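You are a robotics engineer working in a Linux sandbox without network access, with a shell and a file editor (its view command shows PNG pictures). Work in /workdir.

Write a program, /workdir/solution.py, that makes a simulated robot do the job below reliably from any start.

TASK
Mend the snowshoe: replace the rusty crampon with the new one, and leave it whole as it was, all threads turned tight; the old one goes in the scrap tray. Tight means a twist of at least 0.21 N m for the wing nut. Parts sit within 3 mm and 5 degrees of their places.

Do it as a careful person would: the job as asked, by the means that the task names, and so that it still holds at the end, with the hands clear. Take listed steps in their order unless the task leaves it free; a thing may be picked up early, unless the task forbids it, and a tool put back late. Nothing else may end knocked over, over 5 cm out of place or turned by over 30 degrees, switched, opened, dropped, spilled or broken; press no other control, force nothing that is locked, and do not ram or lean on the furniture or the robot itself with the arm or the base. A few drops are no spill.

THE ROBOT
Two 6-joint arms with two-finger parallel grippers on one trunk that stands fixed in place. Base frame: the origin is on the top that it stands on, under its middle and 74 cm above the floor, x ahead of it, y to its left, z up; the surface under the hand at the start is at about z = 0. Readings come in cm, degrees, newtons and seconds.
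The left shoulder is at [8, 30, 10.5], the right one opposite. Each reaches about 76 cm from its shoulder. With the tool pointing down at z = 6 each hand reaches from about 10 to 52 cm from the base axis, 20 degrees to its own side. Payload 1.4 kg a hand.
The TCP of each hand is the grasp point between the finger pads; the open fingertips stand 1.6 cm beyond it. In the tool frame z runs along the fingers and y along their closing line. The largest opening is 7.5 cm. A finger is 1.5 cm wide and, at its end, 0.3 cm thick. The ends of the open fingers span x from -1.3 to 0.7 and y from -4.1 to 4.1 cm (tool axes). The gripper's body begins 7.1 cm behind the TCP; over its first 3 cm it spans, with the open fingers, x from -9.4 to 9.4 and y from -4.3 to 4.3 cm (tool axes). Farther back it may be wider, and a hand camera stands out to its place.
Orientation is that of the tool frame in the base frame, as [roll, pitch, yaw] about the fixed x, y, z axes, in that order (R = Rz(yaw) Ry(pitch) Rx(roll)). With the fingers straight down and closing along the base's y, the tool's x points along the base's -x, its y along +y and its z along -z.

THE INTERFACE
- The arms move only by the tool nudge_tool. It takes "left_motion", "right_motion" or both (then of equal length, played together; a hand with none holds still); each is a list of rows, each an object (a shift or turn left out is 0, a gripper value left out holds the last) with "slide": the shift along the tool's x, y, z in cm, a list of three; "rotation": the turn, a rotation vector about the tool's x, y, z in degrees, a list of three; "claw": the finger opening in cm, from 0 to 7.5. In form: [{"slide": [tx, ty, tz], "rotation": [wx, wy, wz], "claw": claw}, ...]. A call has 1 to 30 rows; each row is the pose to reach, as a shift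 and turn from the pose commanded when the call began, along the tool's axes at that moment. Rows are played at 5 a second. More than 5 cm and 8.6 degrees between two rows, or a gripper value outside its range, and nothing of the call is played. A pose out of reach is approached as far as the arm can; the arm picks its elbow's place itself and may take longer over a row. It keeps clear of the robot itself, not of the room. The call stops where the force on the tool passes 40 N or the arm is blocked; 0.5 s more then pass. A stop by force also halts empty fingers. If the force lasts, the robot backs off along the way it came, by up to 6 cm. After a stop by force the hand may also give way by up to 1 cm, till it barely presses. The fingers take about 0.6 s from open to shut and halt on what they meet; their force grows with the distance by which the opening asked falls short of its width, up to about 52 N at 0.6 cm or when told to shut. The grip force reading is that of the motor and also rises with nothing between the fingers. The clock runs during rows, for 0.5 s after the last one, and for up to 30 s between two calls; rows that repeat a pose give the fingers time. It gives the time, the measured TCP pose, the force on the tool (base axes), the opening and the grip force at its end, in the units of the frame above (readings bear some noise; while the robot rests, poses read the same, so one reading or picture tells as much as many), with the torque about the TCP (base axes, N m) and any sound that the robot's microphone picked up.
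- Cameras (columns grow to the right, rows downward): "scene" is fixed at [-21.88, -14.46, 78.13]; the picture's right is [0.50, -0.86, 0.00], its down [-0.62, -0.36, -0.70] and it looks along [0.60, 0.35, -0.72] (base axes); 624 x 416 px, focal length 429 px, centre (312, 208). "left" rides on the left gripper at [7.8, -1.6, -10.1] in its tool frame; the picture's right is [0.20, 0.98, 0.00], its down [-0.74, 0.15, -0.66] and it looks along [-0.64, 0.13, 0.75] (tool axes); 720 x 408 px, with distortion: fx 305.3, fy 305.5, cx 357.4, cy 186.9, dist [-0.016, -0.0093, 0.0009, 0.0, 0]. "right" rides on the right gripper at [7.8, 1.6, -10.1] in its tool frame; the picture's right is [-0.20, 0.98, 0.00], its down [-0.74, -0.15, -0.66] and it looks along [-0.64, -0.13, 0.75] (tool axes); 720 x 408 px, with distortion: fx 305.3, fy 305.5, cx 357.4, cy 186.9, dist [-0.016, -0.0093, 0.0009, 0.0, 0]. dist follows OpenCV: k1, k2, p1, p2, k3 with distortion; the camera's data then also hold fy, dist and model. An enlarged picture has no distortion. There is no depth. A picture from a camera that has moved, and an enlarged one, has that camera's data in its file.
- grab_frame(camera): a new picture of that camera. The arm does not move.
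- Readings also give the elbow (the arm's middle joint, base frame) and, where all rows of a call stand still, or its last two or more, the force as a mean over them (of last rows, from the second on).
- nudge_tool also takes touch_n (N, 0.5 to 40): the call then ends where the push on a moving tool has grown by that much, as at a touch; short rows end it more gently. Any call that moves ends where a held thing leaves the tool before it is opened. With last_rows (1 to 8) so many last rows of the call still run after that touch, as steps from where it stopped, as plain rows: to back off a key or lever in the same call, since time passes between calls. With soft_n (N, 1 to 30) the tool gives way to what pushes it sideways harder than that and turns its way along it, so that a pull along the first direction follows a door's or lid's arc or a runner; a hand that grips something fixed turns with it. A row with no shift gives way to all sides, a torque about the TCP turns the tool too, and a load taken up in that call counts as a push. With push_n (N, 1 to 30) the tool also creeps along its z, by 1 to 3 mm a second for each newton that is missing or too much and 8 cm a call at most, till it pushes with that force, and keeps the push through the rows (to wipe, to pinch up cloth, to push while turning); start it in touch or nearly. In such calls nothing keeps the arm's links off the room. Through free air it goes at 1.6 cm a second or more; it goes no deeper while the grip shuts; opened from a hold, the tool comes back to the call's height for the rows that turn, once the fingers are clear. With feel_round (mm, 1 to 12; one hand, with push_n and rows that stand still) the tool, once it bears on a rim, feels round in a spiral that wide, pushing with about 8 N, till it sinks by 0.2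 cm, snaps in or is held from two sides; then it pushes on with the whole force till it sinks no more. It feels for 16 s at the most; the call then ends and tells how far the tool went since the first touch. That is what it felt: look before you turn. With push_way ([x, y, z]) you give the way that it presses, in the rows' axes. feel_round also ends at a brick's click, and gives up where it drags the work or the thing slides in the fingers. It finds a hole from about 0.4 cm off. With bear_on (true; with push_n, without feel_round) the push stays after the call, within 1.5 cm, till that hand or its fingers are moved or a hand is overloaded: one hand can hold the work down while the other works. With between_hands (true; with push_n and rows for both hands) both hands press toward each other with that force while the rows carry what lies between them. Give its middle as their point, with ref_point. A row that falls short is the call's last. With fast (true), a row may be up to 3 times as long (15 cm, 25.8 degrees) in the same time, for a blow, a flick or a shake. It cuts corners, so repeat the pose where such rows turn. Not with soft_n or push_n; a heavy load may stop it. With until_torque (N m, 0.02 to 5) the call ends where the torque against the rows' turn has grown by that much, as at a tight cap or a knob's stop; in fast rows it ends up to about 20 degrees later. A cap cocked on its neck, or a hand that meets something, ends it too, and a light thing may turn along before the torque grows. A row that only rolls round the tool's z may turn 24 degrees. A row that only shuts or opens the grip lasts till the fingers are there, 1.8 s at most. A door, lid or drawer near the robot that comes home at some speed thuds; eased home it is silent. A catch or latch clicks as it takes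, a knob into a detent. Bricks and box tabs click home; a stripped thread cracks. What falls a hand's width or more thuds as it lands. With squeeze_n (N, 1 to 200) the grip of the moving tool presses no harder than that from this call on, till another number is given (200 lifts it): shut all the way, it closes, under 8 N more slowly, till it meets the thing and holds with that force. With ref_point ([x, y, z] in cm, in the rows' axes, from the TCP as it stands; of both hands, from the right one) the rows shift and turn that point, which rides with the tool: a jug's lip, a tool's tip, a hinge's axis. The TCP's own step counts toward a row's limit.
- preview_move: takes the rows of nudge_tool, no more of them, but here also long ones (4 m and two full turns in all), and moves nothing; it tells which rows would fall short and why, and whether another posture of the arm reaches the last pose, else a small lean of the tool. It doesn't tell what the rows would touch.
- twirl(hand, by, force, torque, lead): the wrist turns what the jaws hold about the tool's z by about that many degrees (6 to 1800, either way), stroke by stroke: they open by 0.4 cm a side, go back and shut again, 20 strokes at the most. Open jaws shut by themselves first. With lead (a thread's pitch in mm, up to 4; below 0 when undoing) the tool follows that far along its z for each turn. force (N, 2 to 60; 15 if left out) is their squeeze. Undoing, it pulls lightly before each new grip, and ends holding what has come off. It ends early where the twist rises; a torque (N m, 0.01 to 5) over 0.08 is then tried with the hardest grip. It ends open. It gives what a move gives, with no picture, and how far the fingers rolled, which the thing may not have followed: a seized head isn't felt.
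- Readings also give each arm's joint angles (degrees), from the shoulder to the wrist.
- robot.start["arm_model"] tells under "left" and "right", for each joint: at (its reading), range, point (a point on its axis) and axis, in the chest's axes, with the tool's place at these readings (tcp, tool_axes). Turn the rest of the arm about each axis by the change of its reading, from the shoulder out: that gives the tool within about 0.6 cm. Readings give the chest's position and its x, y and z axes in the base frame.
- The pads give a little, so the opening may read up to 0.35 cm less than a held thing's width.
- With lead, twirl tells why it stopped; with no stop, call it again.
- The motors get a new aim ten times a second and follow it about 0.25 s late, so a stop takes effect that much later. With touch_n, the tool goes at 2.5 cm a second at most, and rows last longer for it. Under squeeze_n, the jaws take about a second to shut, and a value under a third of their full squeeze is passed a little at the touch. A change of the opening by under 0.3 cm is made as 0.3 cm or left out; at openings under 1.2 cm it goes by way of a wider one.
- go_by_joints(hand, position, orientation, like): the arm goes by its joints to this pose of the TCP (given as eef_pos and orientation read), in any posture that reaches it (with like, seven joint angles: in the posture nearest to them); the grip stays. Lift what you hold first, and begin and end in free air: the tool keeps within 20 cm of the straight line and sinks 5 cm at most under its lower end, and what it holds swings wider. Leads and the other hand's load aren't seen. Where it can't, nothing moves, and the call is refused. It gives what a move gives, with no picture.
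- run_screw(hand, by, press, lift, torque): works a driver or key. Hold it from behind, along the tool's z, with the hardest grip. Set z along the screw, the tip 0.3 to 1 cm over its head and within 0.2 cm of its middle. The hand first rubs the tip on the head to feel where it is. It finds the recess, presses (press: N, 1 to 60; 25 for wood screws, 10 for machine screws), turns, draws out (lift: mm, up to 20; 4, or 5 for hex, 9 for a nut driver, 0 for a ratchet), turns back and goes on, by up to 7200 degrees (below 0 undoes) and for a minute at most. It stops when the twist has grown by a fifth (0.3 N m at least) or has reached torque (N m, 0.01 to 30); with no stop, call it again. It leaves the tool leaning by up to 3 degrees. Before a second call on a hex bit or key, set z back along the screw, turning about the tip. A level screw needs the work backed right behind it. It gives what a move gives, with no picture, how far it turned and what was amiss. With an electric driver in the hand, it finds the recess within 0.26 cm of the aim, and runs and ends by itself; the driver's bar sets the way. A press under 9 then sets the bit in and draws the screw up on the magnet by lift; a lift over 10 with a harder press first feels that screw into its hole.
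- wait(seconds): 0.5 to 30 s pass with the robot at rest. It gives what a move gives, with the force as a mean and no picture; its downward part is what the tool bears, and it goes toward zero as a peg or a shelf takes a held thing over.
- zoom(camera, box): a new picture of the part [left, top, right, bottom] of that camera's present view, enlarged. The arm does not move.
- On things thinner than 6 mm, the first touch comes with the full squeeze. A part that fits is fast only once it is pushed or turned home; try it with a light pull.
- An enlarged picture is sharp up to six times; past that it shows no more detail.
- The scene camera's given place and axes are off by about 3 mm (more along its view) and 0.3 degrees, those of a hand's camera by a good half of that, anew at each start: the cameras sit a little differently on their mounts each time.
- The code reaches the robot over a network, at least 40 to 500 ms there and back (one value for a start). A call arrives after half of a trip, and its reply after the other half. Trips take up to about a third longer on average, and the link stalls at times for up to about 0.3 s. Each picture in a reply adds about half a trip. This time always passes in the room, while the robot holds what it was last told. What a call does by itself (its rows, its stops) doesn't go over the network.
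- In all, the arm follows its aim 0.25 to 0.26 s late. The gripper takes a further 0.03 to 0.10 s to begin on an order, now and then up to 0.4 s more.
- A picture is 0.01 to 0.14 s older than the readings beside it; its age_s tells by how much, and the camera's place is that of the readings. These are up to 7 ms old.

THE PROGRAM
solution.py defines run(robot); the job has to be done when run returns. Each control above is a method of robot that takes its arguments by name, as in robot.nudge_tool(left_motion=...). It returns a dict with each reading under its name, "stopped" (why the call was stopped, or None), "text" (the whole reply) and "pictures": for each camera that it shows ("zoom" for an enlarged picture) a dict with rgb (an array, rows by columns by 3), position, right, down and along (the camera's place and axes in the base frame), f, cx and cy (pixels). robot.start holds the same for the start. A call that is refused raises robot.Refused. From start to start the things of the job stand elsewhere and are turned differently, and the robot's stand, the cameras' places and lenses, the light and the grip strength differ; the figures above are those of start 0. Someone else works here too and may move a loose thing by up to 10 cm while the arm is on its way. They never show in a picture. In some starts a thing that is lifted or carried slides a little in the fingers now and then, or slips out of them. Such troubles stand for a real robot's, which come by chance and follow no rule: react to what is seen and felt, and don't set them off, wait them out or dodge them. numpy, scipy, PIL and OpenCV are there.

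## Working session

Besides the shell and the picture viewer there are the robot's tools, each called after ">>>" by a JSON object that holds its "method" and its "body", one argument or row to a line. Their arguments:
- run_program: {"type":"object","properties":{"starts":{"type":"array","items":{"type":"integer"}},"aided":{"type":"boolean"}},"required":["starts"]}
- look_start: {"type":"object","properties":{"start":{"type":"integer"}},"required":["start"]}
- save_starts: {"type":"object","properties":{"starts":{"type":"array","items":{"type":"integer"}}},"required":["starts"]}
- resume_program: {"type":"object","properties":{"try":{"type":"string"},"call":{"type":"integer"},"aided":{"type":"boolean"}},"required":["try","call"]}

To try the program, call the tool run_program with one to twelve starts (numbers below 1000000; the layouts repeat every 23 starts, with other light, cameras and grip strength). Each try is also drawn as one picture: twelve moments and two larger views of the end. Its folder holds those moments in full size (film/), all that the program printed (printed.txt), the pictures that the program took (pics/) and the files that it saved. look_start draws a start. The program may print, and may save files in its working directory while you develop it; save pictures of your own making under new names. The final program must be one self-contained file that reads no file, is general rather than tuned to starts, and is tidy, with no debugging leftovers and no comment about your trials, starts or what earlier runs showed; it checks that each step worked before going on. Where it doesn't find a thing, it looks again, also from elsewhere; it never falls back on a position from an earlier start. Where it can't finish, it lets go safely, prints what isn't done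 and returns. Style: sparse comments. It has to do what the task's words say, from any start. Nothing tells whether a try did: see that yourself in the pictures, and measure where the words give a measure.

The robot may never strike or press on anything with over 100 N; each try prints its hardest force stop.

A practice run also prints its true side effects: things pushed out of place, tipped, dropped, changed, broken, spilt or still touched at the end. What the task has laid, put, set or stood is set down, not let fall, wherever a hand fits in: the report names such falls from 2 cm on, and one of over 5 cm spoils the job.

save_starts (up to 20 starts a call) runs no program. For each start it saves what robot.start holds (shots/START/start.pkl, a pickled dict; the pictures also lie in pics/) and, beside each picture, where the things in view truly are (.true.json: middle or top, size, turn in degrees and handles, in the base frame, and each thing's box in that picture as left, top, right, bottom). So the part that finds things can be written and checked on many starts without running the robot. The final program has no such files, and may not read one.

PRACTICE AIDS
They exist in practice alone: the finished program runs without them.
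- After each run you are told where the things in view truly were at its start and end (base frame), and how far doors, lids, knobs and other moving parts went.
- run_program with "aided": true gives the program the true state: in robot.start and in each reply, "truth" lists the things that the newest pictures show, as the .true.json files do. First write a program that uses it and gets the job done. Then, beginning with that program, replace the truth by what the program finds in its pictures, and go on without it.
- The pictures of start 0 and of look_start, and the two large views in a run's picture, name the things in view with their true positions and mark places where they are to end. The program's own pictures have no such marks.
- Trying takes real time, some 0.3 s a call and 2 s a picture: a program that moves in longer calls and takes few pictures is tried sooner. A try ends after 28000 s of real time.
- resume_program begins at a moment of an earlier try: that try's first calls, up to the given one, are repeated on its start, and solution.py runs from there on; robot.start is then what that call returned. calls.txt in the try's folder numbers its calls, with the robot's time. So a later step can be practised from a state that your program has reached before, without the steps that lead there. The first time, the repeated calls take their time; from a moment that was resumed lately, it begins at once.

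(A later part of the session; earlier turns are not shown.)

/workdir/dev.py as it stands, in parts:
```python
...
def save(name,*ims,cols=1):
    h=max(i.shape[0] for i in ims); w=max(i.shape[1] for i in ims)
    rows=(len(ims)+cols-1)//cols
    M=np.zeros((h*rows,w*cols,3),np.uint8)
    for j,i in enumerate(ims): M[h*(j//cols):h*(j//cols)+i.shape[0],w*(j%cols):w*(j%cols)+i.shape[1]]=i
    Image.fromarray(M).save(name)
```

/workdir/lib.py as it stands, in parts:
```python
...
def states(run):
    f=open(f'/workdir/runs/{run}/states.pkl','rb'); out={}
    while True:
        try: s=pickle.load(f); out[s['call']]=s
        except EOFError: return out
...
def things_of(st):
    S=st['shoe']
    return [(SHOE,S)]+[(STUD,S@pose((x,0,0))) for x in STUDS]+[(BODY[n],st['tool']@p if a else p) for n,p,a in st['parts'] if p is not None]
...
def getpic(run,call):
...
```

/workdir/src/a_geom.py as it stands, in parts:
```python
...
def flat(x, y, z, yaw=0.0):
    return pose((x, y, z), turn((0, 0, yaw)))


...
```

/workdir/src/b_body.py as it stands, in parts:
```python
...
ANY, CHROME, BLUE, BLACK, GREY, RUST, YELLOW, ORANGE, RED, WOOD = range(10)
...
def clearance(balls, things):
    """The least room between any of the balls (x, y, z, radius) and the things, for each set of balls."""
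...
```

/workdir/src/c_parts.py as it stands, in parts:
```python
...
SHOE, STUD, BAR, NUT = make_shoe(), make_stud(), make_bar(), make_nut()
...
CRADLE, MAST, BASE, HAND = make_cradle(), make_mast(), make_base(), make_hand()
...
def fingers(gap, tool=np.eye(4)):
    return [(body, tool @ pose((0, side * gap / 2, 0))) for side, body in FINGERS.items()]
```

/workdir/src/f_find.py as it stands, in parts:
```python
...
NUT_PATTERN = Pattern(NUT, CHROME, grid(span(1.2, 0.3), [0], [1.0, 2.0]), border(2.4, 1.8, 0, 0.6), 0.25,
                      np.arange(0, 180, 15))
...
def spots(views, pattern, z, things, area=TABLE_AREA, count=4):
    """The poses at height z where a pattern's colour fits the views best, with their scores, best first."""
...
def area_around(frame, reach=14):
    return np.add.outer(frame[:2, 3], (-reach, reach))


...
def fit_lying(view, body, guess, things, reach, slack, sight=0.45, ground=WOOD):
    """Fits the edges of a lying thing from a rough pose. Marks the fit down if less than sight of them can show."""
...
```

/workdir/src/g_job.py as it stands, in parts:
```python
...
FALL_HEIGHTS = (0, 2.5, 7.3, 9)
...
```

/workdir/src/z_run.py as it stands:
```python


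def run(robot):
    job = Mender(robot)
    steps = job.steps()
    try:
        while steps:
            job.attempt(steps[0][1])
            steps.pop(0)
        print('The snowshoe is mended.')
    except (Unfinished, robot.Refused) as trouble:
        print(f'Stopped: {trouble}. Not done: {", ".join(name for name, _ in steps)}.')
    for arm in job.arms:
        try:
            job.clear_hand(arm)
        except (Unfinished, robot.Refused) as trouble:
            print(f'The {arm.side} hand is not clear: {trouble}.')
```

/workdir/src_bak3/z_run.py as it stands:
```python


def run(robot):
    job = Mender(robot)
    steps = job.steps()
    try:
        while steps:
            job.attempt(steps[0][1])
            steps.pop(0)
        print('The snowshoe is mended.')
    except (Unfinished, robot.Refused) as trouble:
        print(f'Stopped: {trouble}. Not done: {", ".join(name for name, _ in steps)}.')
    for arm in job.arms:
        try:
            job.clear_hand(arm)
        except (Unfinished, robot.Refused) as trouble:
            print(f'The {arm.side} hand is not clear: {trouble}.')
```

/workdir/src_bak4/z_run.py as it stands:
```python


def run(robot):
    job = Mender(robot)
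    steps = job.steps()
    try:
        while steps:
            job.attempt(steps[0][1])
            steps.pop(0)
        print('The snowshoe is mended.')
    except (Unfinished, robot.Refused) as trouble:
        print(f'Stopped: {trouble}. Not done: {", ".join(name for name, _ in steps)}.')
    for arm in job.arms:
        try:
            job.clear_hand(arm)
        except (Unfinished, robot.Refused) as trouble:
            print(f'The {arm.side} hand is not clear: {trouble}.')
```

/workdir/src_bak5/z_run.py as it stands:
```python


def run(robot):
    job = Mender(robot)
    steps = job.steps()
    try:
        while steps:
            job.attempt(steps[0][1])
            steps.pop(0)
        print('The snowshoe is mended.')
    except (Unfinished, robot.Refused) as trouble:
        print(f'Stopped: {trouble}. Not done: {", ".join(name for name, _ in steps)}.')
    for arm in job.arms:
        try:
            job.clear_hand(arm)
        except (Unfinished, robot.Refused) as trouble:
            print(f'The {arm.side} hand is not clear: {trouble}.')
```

```bash
cd /workdir && grep -H "left the fingers" runs/0{21,23,26,29,34}_*/printed.txt | sed -E 's/runs.//; s/.printed.txt//' | cut -c1-120; cat src/f_find.py
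```

```text
023_start261:Trying again: the rusty crampon left the fingers.
023_start266:Trying again: the new crampon left the fingers.
023_start272:Stopped: the rusty crampon left the fingers. Not done: scrap the rusty crampon, fit the new crampon, fit th
026_start276:Trying again: the new crampon left the fingers.
029_start301:Trying again: the rusty crampon left the fingers.
029_start310:Trying again: the new crampon left the fingers.
034_start306:Trying again: the new crampon left the fingers.
034_start306:Trying again: the new crampon left the fingers.
034_start317:Trying again: the rusty crampon left the fingers.
034_start318:Trying again: the new crampon left the fingers.
034_start318:Trying again: the new crampon left the fingers.
034_start320:Trying again: the wing nut left the fingers.


# ---------------------------------------------------------------- finding things

TABLE_AREA = ((0, 75), (-45, 78))
Pattern = namedtuple('Pattern', 'body colour inside outside cell yaws')


def border(half_x, half_y, z, step):
    points = grid(np.linspace(-half_x, half_x, round(2 * half_x / step) + 1),
                  np.linspace(-half_y, half_y, round(2 * half_y / step) + 1), [z])
    return points[(np.abs(points[:, :2]) > (half_x - 1e-6, half_y - 1e-6)).any(1)]


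def frame_points(scale):
    ends = zip(FRAME_LOOP, np.roll(FRAME_LOOP, 1, 0))
    points = np.vstack([np.linspace(a, b, int(norm(b - a) / 1.5) + 1, endpoint=False) for a, b in ends])
    return (points - (-5.5, 0, 0)) * (1 + scale / 21, 1 + scale / 6.6, 1) + (-5.5, 0, 0)


def leaflet_points(xs, shares):
    return np.array([(x, -9.65 + 13.45 * max(share, 0) + 30 * min(share, 0), 26.5 * max(share, 0))
                     for x in xs for share in shares])


SHOE_PATTERN = Pattern(SHOE, BLUE, frame_points(0), np.vstack([frame_points(-2.5), frame_points(2.5)])[::2], 0.5,
                       np.arange(0, 360, 3))
TRAY_PATTERN = Pattern(TRAY, RED, np.vstack([border(7.3, 5.3, 3, 2), grid(span(5, 2.5), span(3, 3), [1.5])]),
                       border(10, 8, 3, 2), 0.5, np.arange(0, 180, 6))
NEW_PATTERN = Pattern(NEW, GREY, grid(span(4.5, 1.5), span(1.8, 1.8), [0.5]), border(7.2, 4.5, 0.5, 1.5), 0.5,
                      np.arange(0, 180, 9))
OLD_PATTERN = NEW_PATTERN._replace(body=OLD, colour=RUST)
BAR_PATTERN = Pattern(BAR, YELLOW, grid(span(4.2, 0.7), span(0.7, 0.7), [0.5]), border(5.6, 2.1, 0.5, 0.7), 0.25,
                      np.arange(0, 180, 6))
NUT_PATTERN = Pattern(NUT, CHROME, grid(span(1.2, 0.3), [0], [1.0, 2.0]), border(2.4, 1.8, 0, 0.6), 0.25,
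                      np.arange(0, 180, 15))
LEAFLET_PATTERN = Pattern(LEAFLET, GREY, leaflet_points(span(19.5, 3.9), np.linspace(0.05, 0.95, 7)),
                          np.vstack([leaflet_points((-23, 23), np.linspace(0.05, 0.95, 14)),
                                     leaflet_points(span(20, 2.5), (-0.06, 1.07))]), 1.0, span(33, 3))


def tinted(view, colour):
    red_green, green_blue, brightness = np.moveaxis(view.look, 2, 0)
    if colour == BLUE:
        return (red_green < -0.25) & (brightness > -0.7)
    if colour == RED:
        return (red_green > 0.65) & (green_blue < 0.4)
    if colour == RUST:
        return (red_green > 0.32) & (red_green < 0.8) & (green_blue < 0.55)
    if colour == YELLOW:
        return (green_blue > 0.85) & (red_green < 0.45)
    bright = np.clip(4 * brightness + 0.9, 0, 1) if colour == CHROME else brightness > -0.3
    return (np.abs(red_green) < 0.14) * (green_blue < 0.27) * bright


def depth_map(view, things, step=4):
    """How far the nearest of the things is at or next to each pixel."""
    columns, rows = (np.arange(step / 2, size, step) for size in view.size)
    depth = cast(view.frame[:3, 3], view.rays(grid(rows, columns)[:, ::-1]), things)[0]
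    depth = np.minimum(depth, 999).reshape(len(rows), len(columns)).astype(np.float32)
    return cv2.resize(cv2.erode(depth, np.ones((3, 3))), tuple(view.size), interpolation=cv2.INTER_NEAREST)


def spots(views, pattern, z, things, area=TABLE_AREA, count=4):
    """The poses at height z where a pattern's colour fits the views best, with their scores, best first."""
    points = np.vstack([pattern.inside, pattern.outside])
    sizes = np.array([len(pattern.inside), len(pattern.outside)])
    weights = np.repeat((0.5, -0.5) / sizes, sizes).astype(np.float32)
    pad = int(np.linalg.norm(points[:, :2], axis=1).max() / pattern.cell) + 2
    xs, ys = (np.arange(low - pad * pattern.cell, high + pad * pattern.cell, pattern.cell) for low, high in area)
    levels, level_of = np.unique(np.round(points[:, 2] * 2) / 2, return_inverse=True)
    cells = grid(z + levels, xs, ys)[:, [1, 2, 0]].reshape(-1, len(ys), 3)
    votes, voters = np.zeros((2, *cells.shape[:2]), np.float32)
    for view in views:
        pixels, ways = view.project(cells), cells - view.frame[:3, 3]
        matching = pick(cv2.GaussianBlur(tinted(view, pattern.colour).astype(np.float32), (0, 0), 1.0), pixels)
        free = pick(depth_map(view, things + view.arms), pixels) > np.linalg.norm(ways, axis=-1) - 2
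        free |= (matching > 0.5) & (pattern.colour in (BLUE, RED))
        free &= view.shows(pixels) & (ways @ view.frame[:3, 2] > 1)
        votes += free * (2 * matching - 1)
        voters += free
    maps = (votes / np.maximum(voters, 1)).reshape(len(levels), len(xs), len(ys))
    scores = np.zeros((len(pattern.yaws), len(xs) - 2 * pad, len(ys) - 2 * pad), np.float32)
    for score, yaw in zip(scores, pattern.yaws):
        offsets = np.round(apply(flat(0, 0, 0, yaw), points)[:, :2] / pattern.cell).astype(int) + pad
        for (i, j), level, weight in zip(offsets, level_of, weights):
            score += weight * maps[level, i:i + score.shape[0], j:j + score.shape[1]]
    found = []
    for _ in range(count):
        k, i, j = np.unravel_index(scores.argmax(), scores.shape)
        found.append((flat(xs[i + pad], ys[j + pad], z, pattern.yaws[k]), float(scores[k, i, j])))
        similar = np.abs(wrap(pattern.yaws - pattern.yaws[k], len(pattern.yaws) * np.diff(pattern.yaws)[0])) < 50
        scores[similar, max(i - 6, 0):i + 7, max(j - 6, 0):j + 7] = -1
    return found


def align(views, body, frame, things):
    """Slides and turns a large standing thing until its edges agree best with all the views."""
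    for reach, angle, slack in ((6, 18, 0.5), (2, 6, 0.25)):
        steps = grid(span(reach, reach / 5), span(reach, reach / 8), [0], span(angle, angle / 8))
        moves, scores = np.array([frame @ flat(*step) @ inv(frame) for step in steps]), -1e-6 * np.abs(steps).sum(1)
        for view in views:
            outline = Outline(view, [(body, frame)], things + view.arms)
            if len(outline.points) > 8:
                depth = np.median(np.linalg.norm(outline.points - view.frame[:3, 3], axis=1))
                scores += outline.weights.sum() * search(view, outline, moves, max(1, slack * view.f / depth))
        frame = moves[scores.argmax()] @ frame
    return frame


def area_around(frame, reach=14):
    return np.add.outer(frame[:2, 3], (-reach, reach))


def box_around(view, points, margin=1.3):
    """A box of the picture's own shape that holds the points."""
    pixels = np.clip(view.project(points), 0, view.size)
    half = view.size / 2 * np.clip((np.ptp(pixels, axis=0) * margin / view.size).max(), 0.17, 1)
    middle = np.clip((pixels.min(0) + pixels.max(0)) / 2, half, view.size - half)
    return np.r_[middle - half, middle + half].round().astype(int).tolist()


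def fit_lying(view, body, guess, things, reach, slack, sight=0.45, ground=WOOD):
    """Fits the edges of a lying thing from a rough pose. Marks the fit down if less than sight of them can show."""
    alone, pixel = [(body, pose())], distance(guess, view.frame) / view.f
    step = max(3 * pixel, reach / 10)
    steps = grid(span(reach, step), span(reach, step), [0], [0], [0], span(9, 3))
    guess = catch(view, alone, guess, steps, step / pixel, things, ground)
    seen = fit(view, alone, guess, slack, things, ground, (12, 8, 5, 3))
    if body is NEW and ground == WOOD:
        seen = best(seen, fit(view, alone, seen.frame @ flat(0, 0, 0, 180), slack, things, ground, (8, 5, 3)))
    shown = Outline(view, [(body, seen.frame)], things, ground).telling.sum()
    whole = Outline(view, [(body, seen.frame)], anywhere=True).telling.sum()
    return seen._replace(share=seen.share * min(1, shown / max(sight * whole, 1)))


def fit_views(views, body, frame):
    """Fits the whole pose of a thing to views from several sides, each of which tells little of its depth."""
    for stage, size in enumerate((1.2, 0.5, 0.2)):
        slack, sums = size * np.array([1, 1, 1, 10, 10, 7]), np.zeros((6, 7))
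        fits = [fit(view, [(body, pose())], frame, slack, view.arms, reaches=(24 * size, 6, 3)[stage > 1:]) if stage else
                fit_lying(view, body, frame, view.arms, 2.0, slack, ground=ANY) for view in views]
        for view, seen in zip(views, fits):
            ray, away = unit(apply(inv(frame), view.frame[:3, 3])), inv(frame) @ seen.frame
            weights = np.diag(np.repeat([1.0, 0.1], 3))
            weights[:3, :3] -= 0.95 * np.outer(ray, ray)
            sums += (seen.share + 0.01) ** 4 * weights @ np.c_[np.eye(6), np.r_[away[:3, 3], turn_vector(away)]]
        frame = frame @ nudge(np.linalg.solve(sums[:, :6], sums[:, 6]))
    return Fit(frame, np.mean([seen.share for seen in fits]), None)
```

```bash
cd /workdir && cat src/d_view.py; cat lib.py
```

```text
# ---------------------------------------------------------------- pictures

class View:
    """An undistorted picture with its camera's pose."""

    def __init__(self, picture):
        self.f, self.centre = picture['f'], np.array([picture['cx'], picture['cy']], float)
        self.rgb = picture['rgb']
        if 'dist' in picture:
            given = np.array([[self.f, 0, picture['cx']], [0, picture['fy'], picture['cy']], [0, 0, 1]])
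            plain = np.array([[self.f, 0, picture['cx']], [0, self.f, picture['cy']], [0, 0, 1]])
            self.rgb = cv2.undistort(self.rgb, given, np.array(picture['dist'], float), None, plain)
        axes = np.column_stack([picture['right'], picture['down'], picture['along']])
        self.frame = pose(picture['position'], Rotation.from_matrix(axes).as_matrix())
        self.size = np.array(self.rgb.shape[1::-1])
        logs = np.log(cv2.GaussianBlur(self.rgb.astype(np.float32), (0, 0), 0.8) + 14)
        red, green, blue = np.moveaxis(logs, 2, 0)
        self.look = np.dstack([red - green, green - blue, 0.5 * (logs.mean(2) - np.log(115))]).astype(np.float32)

    def project(self, points):
        local = (np.asarray(points, float) - self.frame[:3, 3]) @ self.frame[:3, :3]
        return self.centre + self.f * local[..., :2] / np.maximum(local[..., 2:], 0.1)

    def rays(self, pixels):
        plane = (np.asarray(pixels, float) - self.centre) / self.f
        return unit(np.concatenate([plane, np.ones_like(plane[..., :1])], -1)) @ self.frame[:3, :3].T

    def on_level(self, pixels, z):
        rays = self.rays(pixels)
        return self.frame[:3, 3] + rays * (z - self.frame[2, 3]) / np.minimum(rays[..., 2:], -1e-3)

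    def shows(self, pixels, margin=0):
        return np.all((pixels >= margin) & (pixels <= self.size - 1 - margin), axis=-1)


def colour_cast(view):
    """How far the table's commonest look in a view lies outside the usual range of its wood."""
    pixels = grid(*[np.arange(4, size, 6) for size in view.size])
    on_table = np.all(np.abs(view.on_level(pixels, 0)[:, :2] - (32, 10)) < (32, 55), axis=1)
    red_green, green_blue, brightness = pick(view.look, pixels[on_table][None])[0].T
    wooden = (brightness > -0.15) & (green_blue > np.maximum(red_green, 0.3))
    counts = np.histogram2d(red_green[wooden], green_blue[wooden], 100, [(0, 1), (0, 1)])[0]
    excess = np.divide(np.unravel_index(cv2.GaussianBlur(counts, (0, 0), 3).argmax(), counts.shape), 100) - (0.17, 0.42)
    return np.r_[excess - np.clip(excess, -0.04, 0.04), 0].astype(np.float32) * (wooden.sum() > 100)


class Camera:
    def __init__(self, robot, name):
        self.robot, self.name = robot, name
        self.cast = colour_cast(View(robot.start['pictures'][name]))

    def view(self, box=None):
        if box is None:
            view = View(self.robot.grab_frame(camera=self.name)['pictures'][self.name])
        else:
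            view = View(self.robot.zoom(camera=self.name, box=box)['pictures']['zoom'])
        view.look -= self.cast
        return view


def pick(image, pixels):
    return cv2.remap(image, pixels[..., 0].astype(np.float32), pixels[..., 1].astype(np.float32),
                     cv2.INTER_LINEAR, borderMode=cv2.BORDER_REPLICATE)


class Outline:
    """The edges of some things as a view should show them, with the contrast expected across each."""

    def __init__(self, view, things, others=(), ground=ANY, anywhere=False):
        eye = view.frame[:3, 3]
        points, tangents, weights, inner = [], [], [], []
        for body, frame in things:
            s = body.samples
            to_eye = apply(inv(frame), eye) - s[:, :3]
            front_a, front_b = (s[:, 6:9] * to_eye).sum(1) > 0, (s[:, 9:12] * to_eye).sum(1) > 0
            s = s[np.where(s[:, 12] > 0, front_a | front_b, front_a != front_b)]
            points.append(apply(frame, s[:, :3]))
            tangents.append(s[:, 3:6] @ frame[:3, :3].T)
            inner.append(s[:, 13].astype(int))
            weights.append(s[:, 14])
        points, tangents, weights, inner = map(np.concatenate, (points, tangents, weights, inner))
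        pixels = view.project(points)
        distance = np.linalg.norm(points - eye, axis=1)
        scene = [*things, *others]
        along = (view.project(points + 0.01 * tangents) - pixels) * distance[:, None] / (0.01 * view.f)
        weights = weights * np.minimum(np.linalg.norm(along, axis=1), 1)
        normals = unit(along[:, ::-1] * (1, -1))
        keep = (view.shows(pixels, 4) | anywhere) & ((points - eye) @ view.frame[:3, 2] > 1)
        keep[keep] = cast(eye, unit(points[keep] - eye), scene)[0] > distance[keep] - 0.04
        points, pixels, normals, weights, inner = (v[keep] for v in (points, pixels, normals, weights, inner))
        (depth_a, colour_a, face_a), (depth_b, colour_b, face_b) = (
            cast(eye, view.rays(pixels + side * normals), scene) for side in (-1.5, 1.5))
        colour_a[np.isinf(depth_a)] = colour_b[np.isinf(depth_b)] = ground
        colour_b = np.where(inner >= 0, inner, colour_b)
        known = (colour_a > CHROME) & (colour_b > CHROME) & (colour_a != colour_b)
        alike = (colour_a == colour_b) & (inner < 0)
        weights = weights * np.where(alike, 0.4 * ((face_a * face_b).sum(1) < 0.85), 1)
        contrast = unit(LOOKS[colour_b] - LOOKS[colour_a]) * known[:, None]
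        keep = weights > 0.05
        self.points, self.pixels, self.normals, self.weights, self.contrast, self.known, self.telling = (
            v[keep] for v in (points, pixels, normals, weights, contrast, known, weights * ~alike))

    def strength(self, steps):
        """How well colour steps (edge, ..., 3) across the edges agree with what is expected, from 0 to 1."""
        shape = (-1,) + (1,) * (steps.ndim - 2)
        size = np.linalg.norm(steps, axis=-1)
        signed = (steps * self.contrast.reshape(*shape, 3)).sum(-1)
        value = np.where(self.known.reshape(shape), np.maximum(1.4 * signed - 0.4 * size, 0), size)
        return value / (value + 0.15)


def search(view, outline, moves, blur):
    """Scores the outline after each of the rigid moves; blur is the slack in pixels."""
    soft = cv2.GaussianBlur(view.look, (0, 0), blur)
    gx, gy = (cv2.Sobel(soft, cv2.CV_32F, *order) * blur / 3.2 for order in ((1, 0), (0, 1)))
    scores = []
    for chunk in np.array_split(np.asarray(moves), len(moves) // 400 + 1):
        points = np.einsum('mij,nj->nmi', chunk[:, :3, :3], outline.points) + chunk[:, :3, 3]
        pixels = view.project(points)
        nx, ny = outline.normals.T[:, :, None, None]
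        dx, dy = pick(gx, pixels), pick(gy, pixels)
        value = outline.strength(dx * nx + dy * ny) - 0.7 * outline.strength(dy * nx - dx * ny)
        scores.append(outline.weights @ (value * view.shows(pixels)) / outline.weights.sum())
    return np.concatenate(scores)


def edge_profiles(view, outline, reach):
    """Edge strength along each normal, at its local peaks, and the offsets of those peaks in pixels."""
    offsets = np.arange(-reach - 3, reach + 4.0)
    line = outline.pixels[:, None] + offsets[:, None] * outline.normals[:, None]
    side = outline.normals[:, None, ::-1] * (1, -1)
    values = sum(pick(view.look, line + k * side) for k in (-1.5, 0, 1.5)) / 3
    value = outline.strength(0.5 * (values[:, 3:-1] + values[:, 4:] - values[:, 1:-3] - values[:, :-4]))
    value *= view.shows(line[:, 2:-2], 2)
    before, here, after = value[:, :-2], value[:, 1:-1], value[:, 2:]
    peak = (here > before) & (here >= after)
    shift = 0.5 * (before - after) / np.minimum(before - 2 * here + after, -1e-6)
    return here * peak, offsets[3:-3] + shift * peak


Fit = namedtuple('Fit', 'frame share spread')


def best(*fits):
    return max(fits, key=lambda found: found.share)


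def fit(view, parts, frame, slack, others=(), ground=ANY, reaches=(10, 5, 3)):
    """Refines the pose of a rigid group of parts by their edges.

    slack gives the prior's spread along and about the group's own axes. Returns the pose, the share of edges
    that were found where it puts them, and the pose's covariance.
    """
    prior, stiffness = frame, np.diag(1 / np.square(slack))
    for reach in reaches:
        outline = Outline(view, [(body, frame @ place) for body, place in parts], others, ground)
        if outline.telling.sum() < 8:
            return Fit(prior, 0.0, np.linalg.inv(stiffness))
        local = apply(inv(frame), outline.points)
        slopes = np.transpose([((view.project(apply(frame @ nudge(step * 0.01), local)) - outline.pixels)
                                * outline.normals).sum(1) / 0.01 for step in np.eye(6)])
        peaks, offsets = edge_profiles(view, outline, reach)
        away = inv(prior) @ frame
        away = np.r_[away[:3, 3], turn_vector(away)]
        step = np.zeros(6)
        for width in np.geomspace(reach * 0.6, max(0.8, reach * 0.2), 8):
            miss = offsets - (slopes @ step)[:, None]
            pull = peaks ** 2 * np.exp(-0.5 * (miss / width) ** 2)
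            pull /= pull.sum(1, keepdims=True) + 0.03
            weights = 0.25 * outline.weights * pull.sum(1)
            target = (pull * offsets).sum(1) / np.maximum(pull.sum(1), 1e-9)
            spread = np.linalg.inv(slopes.T @ (slopes * weights[:, None]) + stiffness)
            step = spread @ (slopes.T @ (weights * target) - stiffness @ away)
        frame = frame @ nudge(step)
    found = (peaks * (np.abs(offsets - (slopes @ step)[:, None]) < 1.5)).max(1) > 0.25
    return Fit(frame, float(outline.telling @ found / outline.telling.sum()), spread)


def catch(view, parts, frame, steps, blur, others=(), ground=ANY):
    """The best of some steps (along and about the group's own axes) from a rough pose."""
    outline = Outline(view, [(body, frame @ place) for body, place in parts], others, ground)
    if len(outline.points) < 8:
        return frame
    moved = np.tile(np.eye(4), (len(steps), 1, 1))
    moved[:, :3, :3], moved[:, :3, 3] = turn(steps[:, 3:]), steps[:, :3]
    return frame @ moved[search(view, outline, frame @ moved @ inv(frame), blur).argmax()]
import glob
exec(''.join(open(f).read() for f in sorted(glob.glob('/workdir/src/*.py')) if not f.endswith('z_run.py')))
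import json,pickle,time
from dev import load,save
np.set_printoptions(precision=2,suppress=True,linewidth=170)
def toolpose(r,h='left'):
    return pose(r[h+'_eef_pos'],Rotation.from_euler('xyz',r[h+'_orientation'],degrees=True).as_matrix())
def truth(i):
    t={}
    for c in ('scene','left','right'):
        for o in json.load(open(f'/workdir/shots/{i}/pics/000_{c}.true.json'))['things']:
            if 'centre' in o and o['centre'] not in [q['centre'] for q in t.get(o['name'],[])]: t.setdefault(o['name'],[]).append(o)
    return t
def trueS(i):
    t=truth(i); o=t['snowshoe'][0]; return flat(*o['centre'][:2],7.8,o['yaw'])@pose((5.42,0,0))
def start(i): return pickle.load(open(f'/workdir/shots/{i}/start.pkl','rb'))
def overlay(view,things,others=(),k=1,ground=ANY,im=None,col=None):
    o=Outline(view,things,others,ground)
    if im is None: im=cv2.resize(view.rgb,None,fx=k,fy=k,interpolation=cv2.INTER_CUBIC)
    for p,kn,al in zip(o.pixels,o.known,o.telling==0):
        q=(p+0.5)*k-0.5
        cv2.circle(im,(int(q[0]*16),int(q[1]*16)),14,col or ((0,255,0) if kn else (255,0,255) if al else (0,255,255)),-1,cv2.LINE_AA,4)
    return im
def states(run):
    f=open(f'/workdir/runs/{run}/states.pkl','rb'); out={}
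    while True:
        try: s=pickle.load(f); out[s['call']]=s
        except EOFError: return out
def getview(run,call,st=None):
    from PIL import Image
    fs=sorted(glob.glob(f'/workdir/runs/{run}/pics/*_zoom.json'),key=lambda f:int(f.split('/')[-1].split('_')[0]))
    ss=states(run); f=fs[ss[call].get('index',sorted(ss).index(call))]
    j=json.load(open(f))
    j['rgb']=np.array(Image.open(f[:-4]+'png').convert('RGB'))
    v=View(j); v.given=v.frame
    if st is not None: v.frame,v.tool=st['frame'],st['tool']
    return v
BODY={'rusty crampon':OLD,'new crampon':NEW,'clamp bar':BAR,'wing nut':NUT,'scrap tray':TRAY,'leaflet':LEAFLET}
def things_of(st):
    S=st['shoe']
    return [(SHOE,S)]+[(STUD,S@pose((x,0,0))) for x in STUDS]+[(BODY[n],st['tool']@p if a else p) for n,p,a in st['parts'] if p is not None]
def show(run,*calls,k=1,cols=2,out='/workdir/v/a.png',plain=False):
    ss=states(run); ims=[]
    for c in calls:
        st=ss.get(c); v=getview(run,c,st)
        ims.append(overlay(v,things_of(st),fingers(st['gap'],st['tool']),k) if st and not plain else cv2.resize(v.rgb,None,fx=k,fy=k))
    save(out,*ims,cols=cols)
class Bot: pass
def survey_data(run):
    D=pickle.load(open(f'/workdir/runs/{run}/survey.pkl','rb')); r=Bot(); r.start=D['start']; J=Job(r); out=[]
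    for d in D['data']:
        F=d['frame']
        v=View(dict(f=d['f'],cx=d['centre'][0],cy=d['centre'][1],rgb=cv2.imdecode(d['png'],1),right=F[:3,0],down=F[:3,1],along=F[:3,2],position=F[:3,3]))
        v.tool,v.tag,v.eye,v.arms=d['tool'],d['tag'],d['eye'],d['arms']; out.append(v)
    return J,{k:np.array(x) for k,x in D['truth'].items() if k!='key'},out
def restore(J,v):
    for A in (J.left,J.right):
        s=v.arms[A.side]; A.reply,A.error,A.spread,A.mount=s['reply'],s['error'].copy(),s['spread'].copy(),s['mount']
    return {'left':J.left,'right':J.right,None:None}[v.eye]
def prepared(run):
    J,T,vs=survey_data(run)
    v0=View(J.robot.start['pictures']['scene']); v0.arms=[(MAST,pose())]+J.left.shape()+J.right.shape(); v0.tag,v0.eye='start',None
    V={'start':v0}
    for v in vs:
        e=restore(J,v); v.state=v.arms
        v.arms=sum([fingers(A.gap,v.tool) if A is e else A.shape() for A in (J.left,J.right)],[])
        V[(v.eye[0]+' ' if v.eye else '')+v.tag]=v
    return J,T,V
def raw(run,call):
    """The picture of a call, by the order of calls.txt."""
    from PIL import Image
    kinds=[l.split()[-1] for l in open(f'/workdir/runs/{run}/calls.txt') if l.strip()]
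    n=kinds[:call].count('zoom')-1
    fs=sorted(glob.glob(f'/workdir/runs/{run}/pics/*_zoom.png'),key=lambda f:int(f.split('/')[-1].split('_')[0]))
    return np.array(Image.open(fs[n]).convert('RGB'))
from PIL import Image
from PIL import Image
def getpic(run,call):
    kinds=[l.split()[-1] for l in open(f'/workdir/runs/{run}/calls.txt') if l.strip()]
    n=sum(k in('zoom','grab_frame') for k in kinds[:call])-1
    fs=sorted([f for f in glob.glob(f'/workdir/runs/{run}/pics/*.json') if not f.split('/')[-1].startswith('000_')],key=lambda f:int(f.split('/')[-1].split('_')[0]))
    f=fs[n]; j=json.load(open(f)); j['rgb']=np.array(Image.open(f[:-4]+'png').convert('RGB'))
    if 'f' not in j: j['f']=j['fx']
    v=View(j); st=states(run).get(call)
    if st is not None: v.frame,v.tool,v.st=st['frame'],st['tool'],st
    return v
```

```bash
cd /workdir && cat > t50.py <<'E'
from lib import *
run='034_start320'
ss=states(run); print([c for c in ss if 445<c<505])
ims=[getpic(run,c).rgb for c in (453,461,463,465,468,469)]
save('/workdir/v/a.png',*[cv2.resize(i,(720,408)) for i in ims],cols=2)
E
python t50.py
```

```text
[448, 450, 453, 458, 459, 461, 463, 465, 467, 468, 469, 471, 472, 473, 475, 476, 477, 479, 480, 481, 483, 484, 485, 487, 488, 489, 491, 492, 493, 495, 496, 497, 499, 500, 501, 502, 503]
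```

View /workdir/v/a.png

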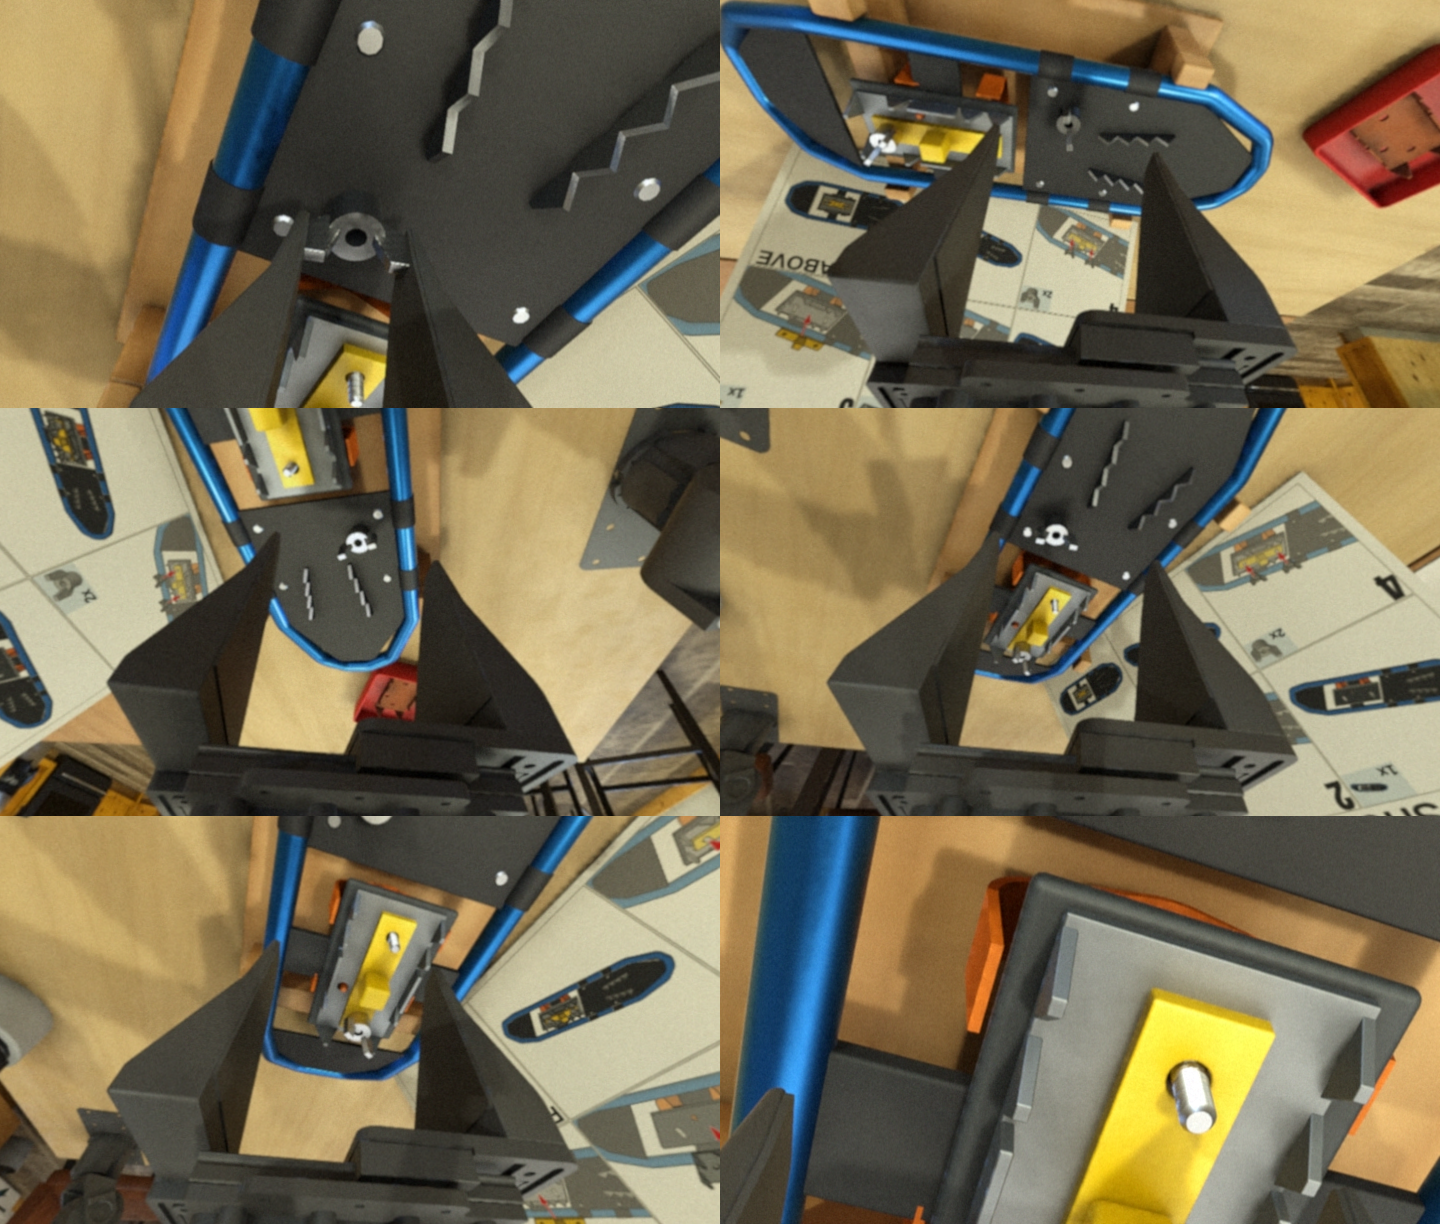

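```bash
cd /workdir && cat > t50.py <<'E'
from lib import *
run='034_start320'
vs=[]
for c in (458,459,461,463,465):
    v=getpic(run,c); st=v.st
    v.arms=fingers(st['gap'],st['tool']) if c>460 else []
    if c<460: v.frame=st['frame']
    vs.append(v)
S=st['shoe']; things=things_of(st)+[(CRADLE,S)]
print([(n,p is not None) for n,p,a in st['parts']])
true=S@flat(-9.3,-2.9,-0.68,-75); print(true[:3,3])
for z in FALL_HEIGHTS:
    t0=time.time()
    r=spots(vs,NUT_PATTERN,z,things,area_around(true,18),12)
    out=[]
    for F,s in r:
        room=clearance(np.array([[*F[:2,3],z+1.2,0.8]]),things)
        sh=np.mean([fit_lying(v,NUT,F,things+v.arms,1.0,[1,1,.3,3,3,10],ground=ANY).share for v in vs[2:]])
        out.append((F[:2,3].round(1).tolist(),round(s,2),round(float(room),1),round(float(sh),2)))
    print(z,out,round(time.time()-t0,1))
E
python t50.py; cat exp_drop.py
```

```text
[('rusty crampon', True), ('new crampon', True), ('clamp bar', True), ('wing nut', False), ('wing nut', True), ('scrap tray', True), ('leaflet', True)]
[30.79 29.6   7.12]
0 [([48.0, 24.1], 0.62, -0.7, 0.15), ([48.3, 26.6], 0.62, -0.5, 0.14), ([48.3, 21.8], 0.62, -1.3, 0.05), ([46.8, 11.6], 0.61, -1.6, 0.0), ([47.0, 13.3], 0.6, -1.5, 0.02), ([48.5, 25.6], 0.58, -0.9, 0.1), ([48.5, 23.8], 0.58, -1.2, 0.08), ([48.5, 27.3], 0.56, -0.6, 0.19), ([47.8, 19.6], 0.55, -1.2, 0.12), ([48.3, 22.1], 0.55, -1.2, 0.04), ([48.0, 20.3], 0.53, -1.3, 0.03), ([47.5, 15.1], 0.53, -1.7, 0.0)] 1.2
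2.5 [([47.8, 33.1], 0.48, 2.1, 0.49), ([25.3, 15.6], 0.46, -0.9, 0.0), ([46.3, 24.8], 0.46, 2.1, 0.13), ([48.5, 37.1], 0.45, 2.0, 0.26), ([46.3, 21.8], 0.43, 1.6, 0.06), ([48.0, 34.8], 0.43, 2.1, 0.44), ([46.5, 26.6], 0.43, 2.1, 0.12), ([48.3, 32.8], 0.4, 1.6, 0.6), ([48.5, 36.3], 0.4, 1.9, 0.3), ([46.8, 29.1], 0.4, 2.3, 0.35), ([47.0, 26.3], 0.39, 1.7, 0.32), ([47.3, 25.6], 0.38, 1.3, 0.09)] 2.0
7.3 [([31.5, 23.8], 0.79, -0.6, 0.38), ([35.0, 23.6], 0.71, -0.5, 0.58), ([31.3, 16.8], 0.7, -0.5, 0.29), ([31.5, 22.1], 0.68, -0.6, 0.33), ([35.0, 21.6], 0.63, -0.6, 0.43), ([31.5, 20.3], 0.62, -0.6, 0.56), ([31.5, 18.6], 0.54, -0.6, 0.39), ([31.5, 24.1], 0.53, -0.6, 0.43), ([48.5, 14.3], 0.53, 0.6, 0.09), ([48.5, 13.8], 0.52, 0.5, 0.13), ([35.3, 15.6], 0.5, -0.4, 0.34), ([35.5, 16.8], 0.49, -0.4, 0.34)] 2.0
9 [([30.8, 20.1], 0.6, 0.3, 0.6), ([34.3, 23.1], 0.58, -0.1, 0.53), ([30.8, 22.6], 0.56, 0.1, 0.5), ([34.3, 16.6], 0.56, -0.8, 0.45), ([30.3, 15.3], 0.53, 0.7, 0.1), ([46.3, 13.1], 0.52, 2.5, 0.0), ([31.0, 24.3], 0.49, 0.1, 0.47), ([44.5, 11.8], 0.47, 1.7, 0.28), ([48.5, 13.6], 0.47, 1.3, 0.09), ([43.3, 11.6], 0.46, 1.7, 0.39), ([30.5, 18.3], 0.46, 0.1, 0.36), ([42.8, 14.8], 0.45, 1.7, 0.45)] 1.9

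TRIES=12
def run(robot):
    job=Mender(robot); rng=np.random.default_rng(int(robot.start['pictures']['scene']['rgb'].sum())%100000)
    left={job.old:2,job.new:3}
    for A in job.arms:
        def send(c,claws=None,A=A,f=A.send,**k):
            p=job.held(A)
            if p in left and left[p] and claws is None and len(c)>1 and not k.get('squeeze_n'):
                hit=np.flatnonzero(rng.random(len(c))<(1/14 if k.get('fast') else 1/110))
                if len(hit):
                    n=hit[0]; left[p]-=1; c=c[:n+2]
                    log(f'{CALLS[0]:4d} DROP',p.name,(inv(job.shoe)@shifted(c[n],A.offset(A.joints))@p.place)[:3,3],'fast' if k.get('fast') else 'slow')
                    f(c,[None]*n+[6.0]*(len(c)-n),**k); f([A.command]*2,0.0)
                    A.command=A.read
                    return 'dropped'
            return f(c,claws,**k)
        A.send=send
    steps=job.steps()[:6]
    try:
        while steps:
            job.attempt(steps[0][1]); steps.pop(0)
        print('Done.',list(left.values()))
    except (Unfinished,robot.Refused) as t: print('Stopped',t,len(steps),list(left.values()))
    for arm in job.arms:
        try: job.clear_hand(arm)
        except (Unfinished,robot.Refused) as t: print('not clear',t)
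```

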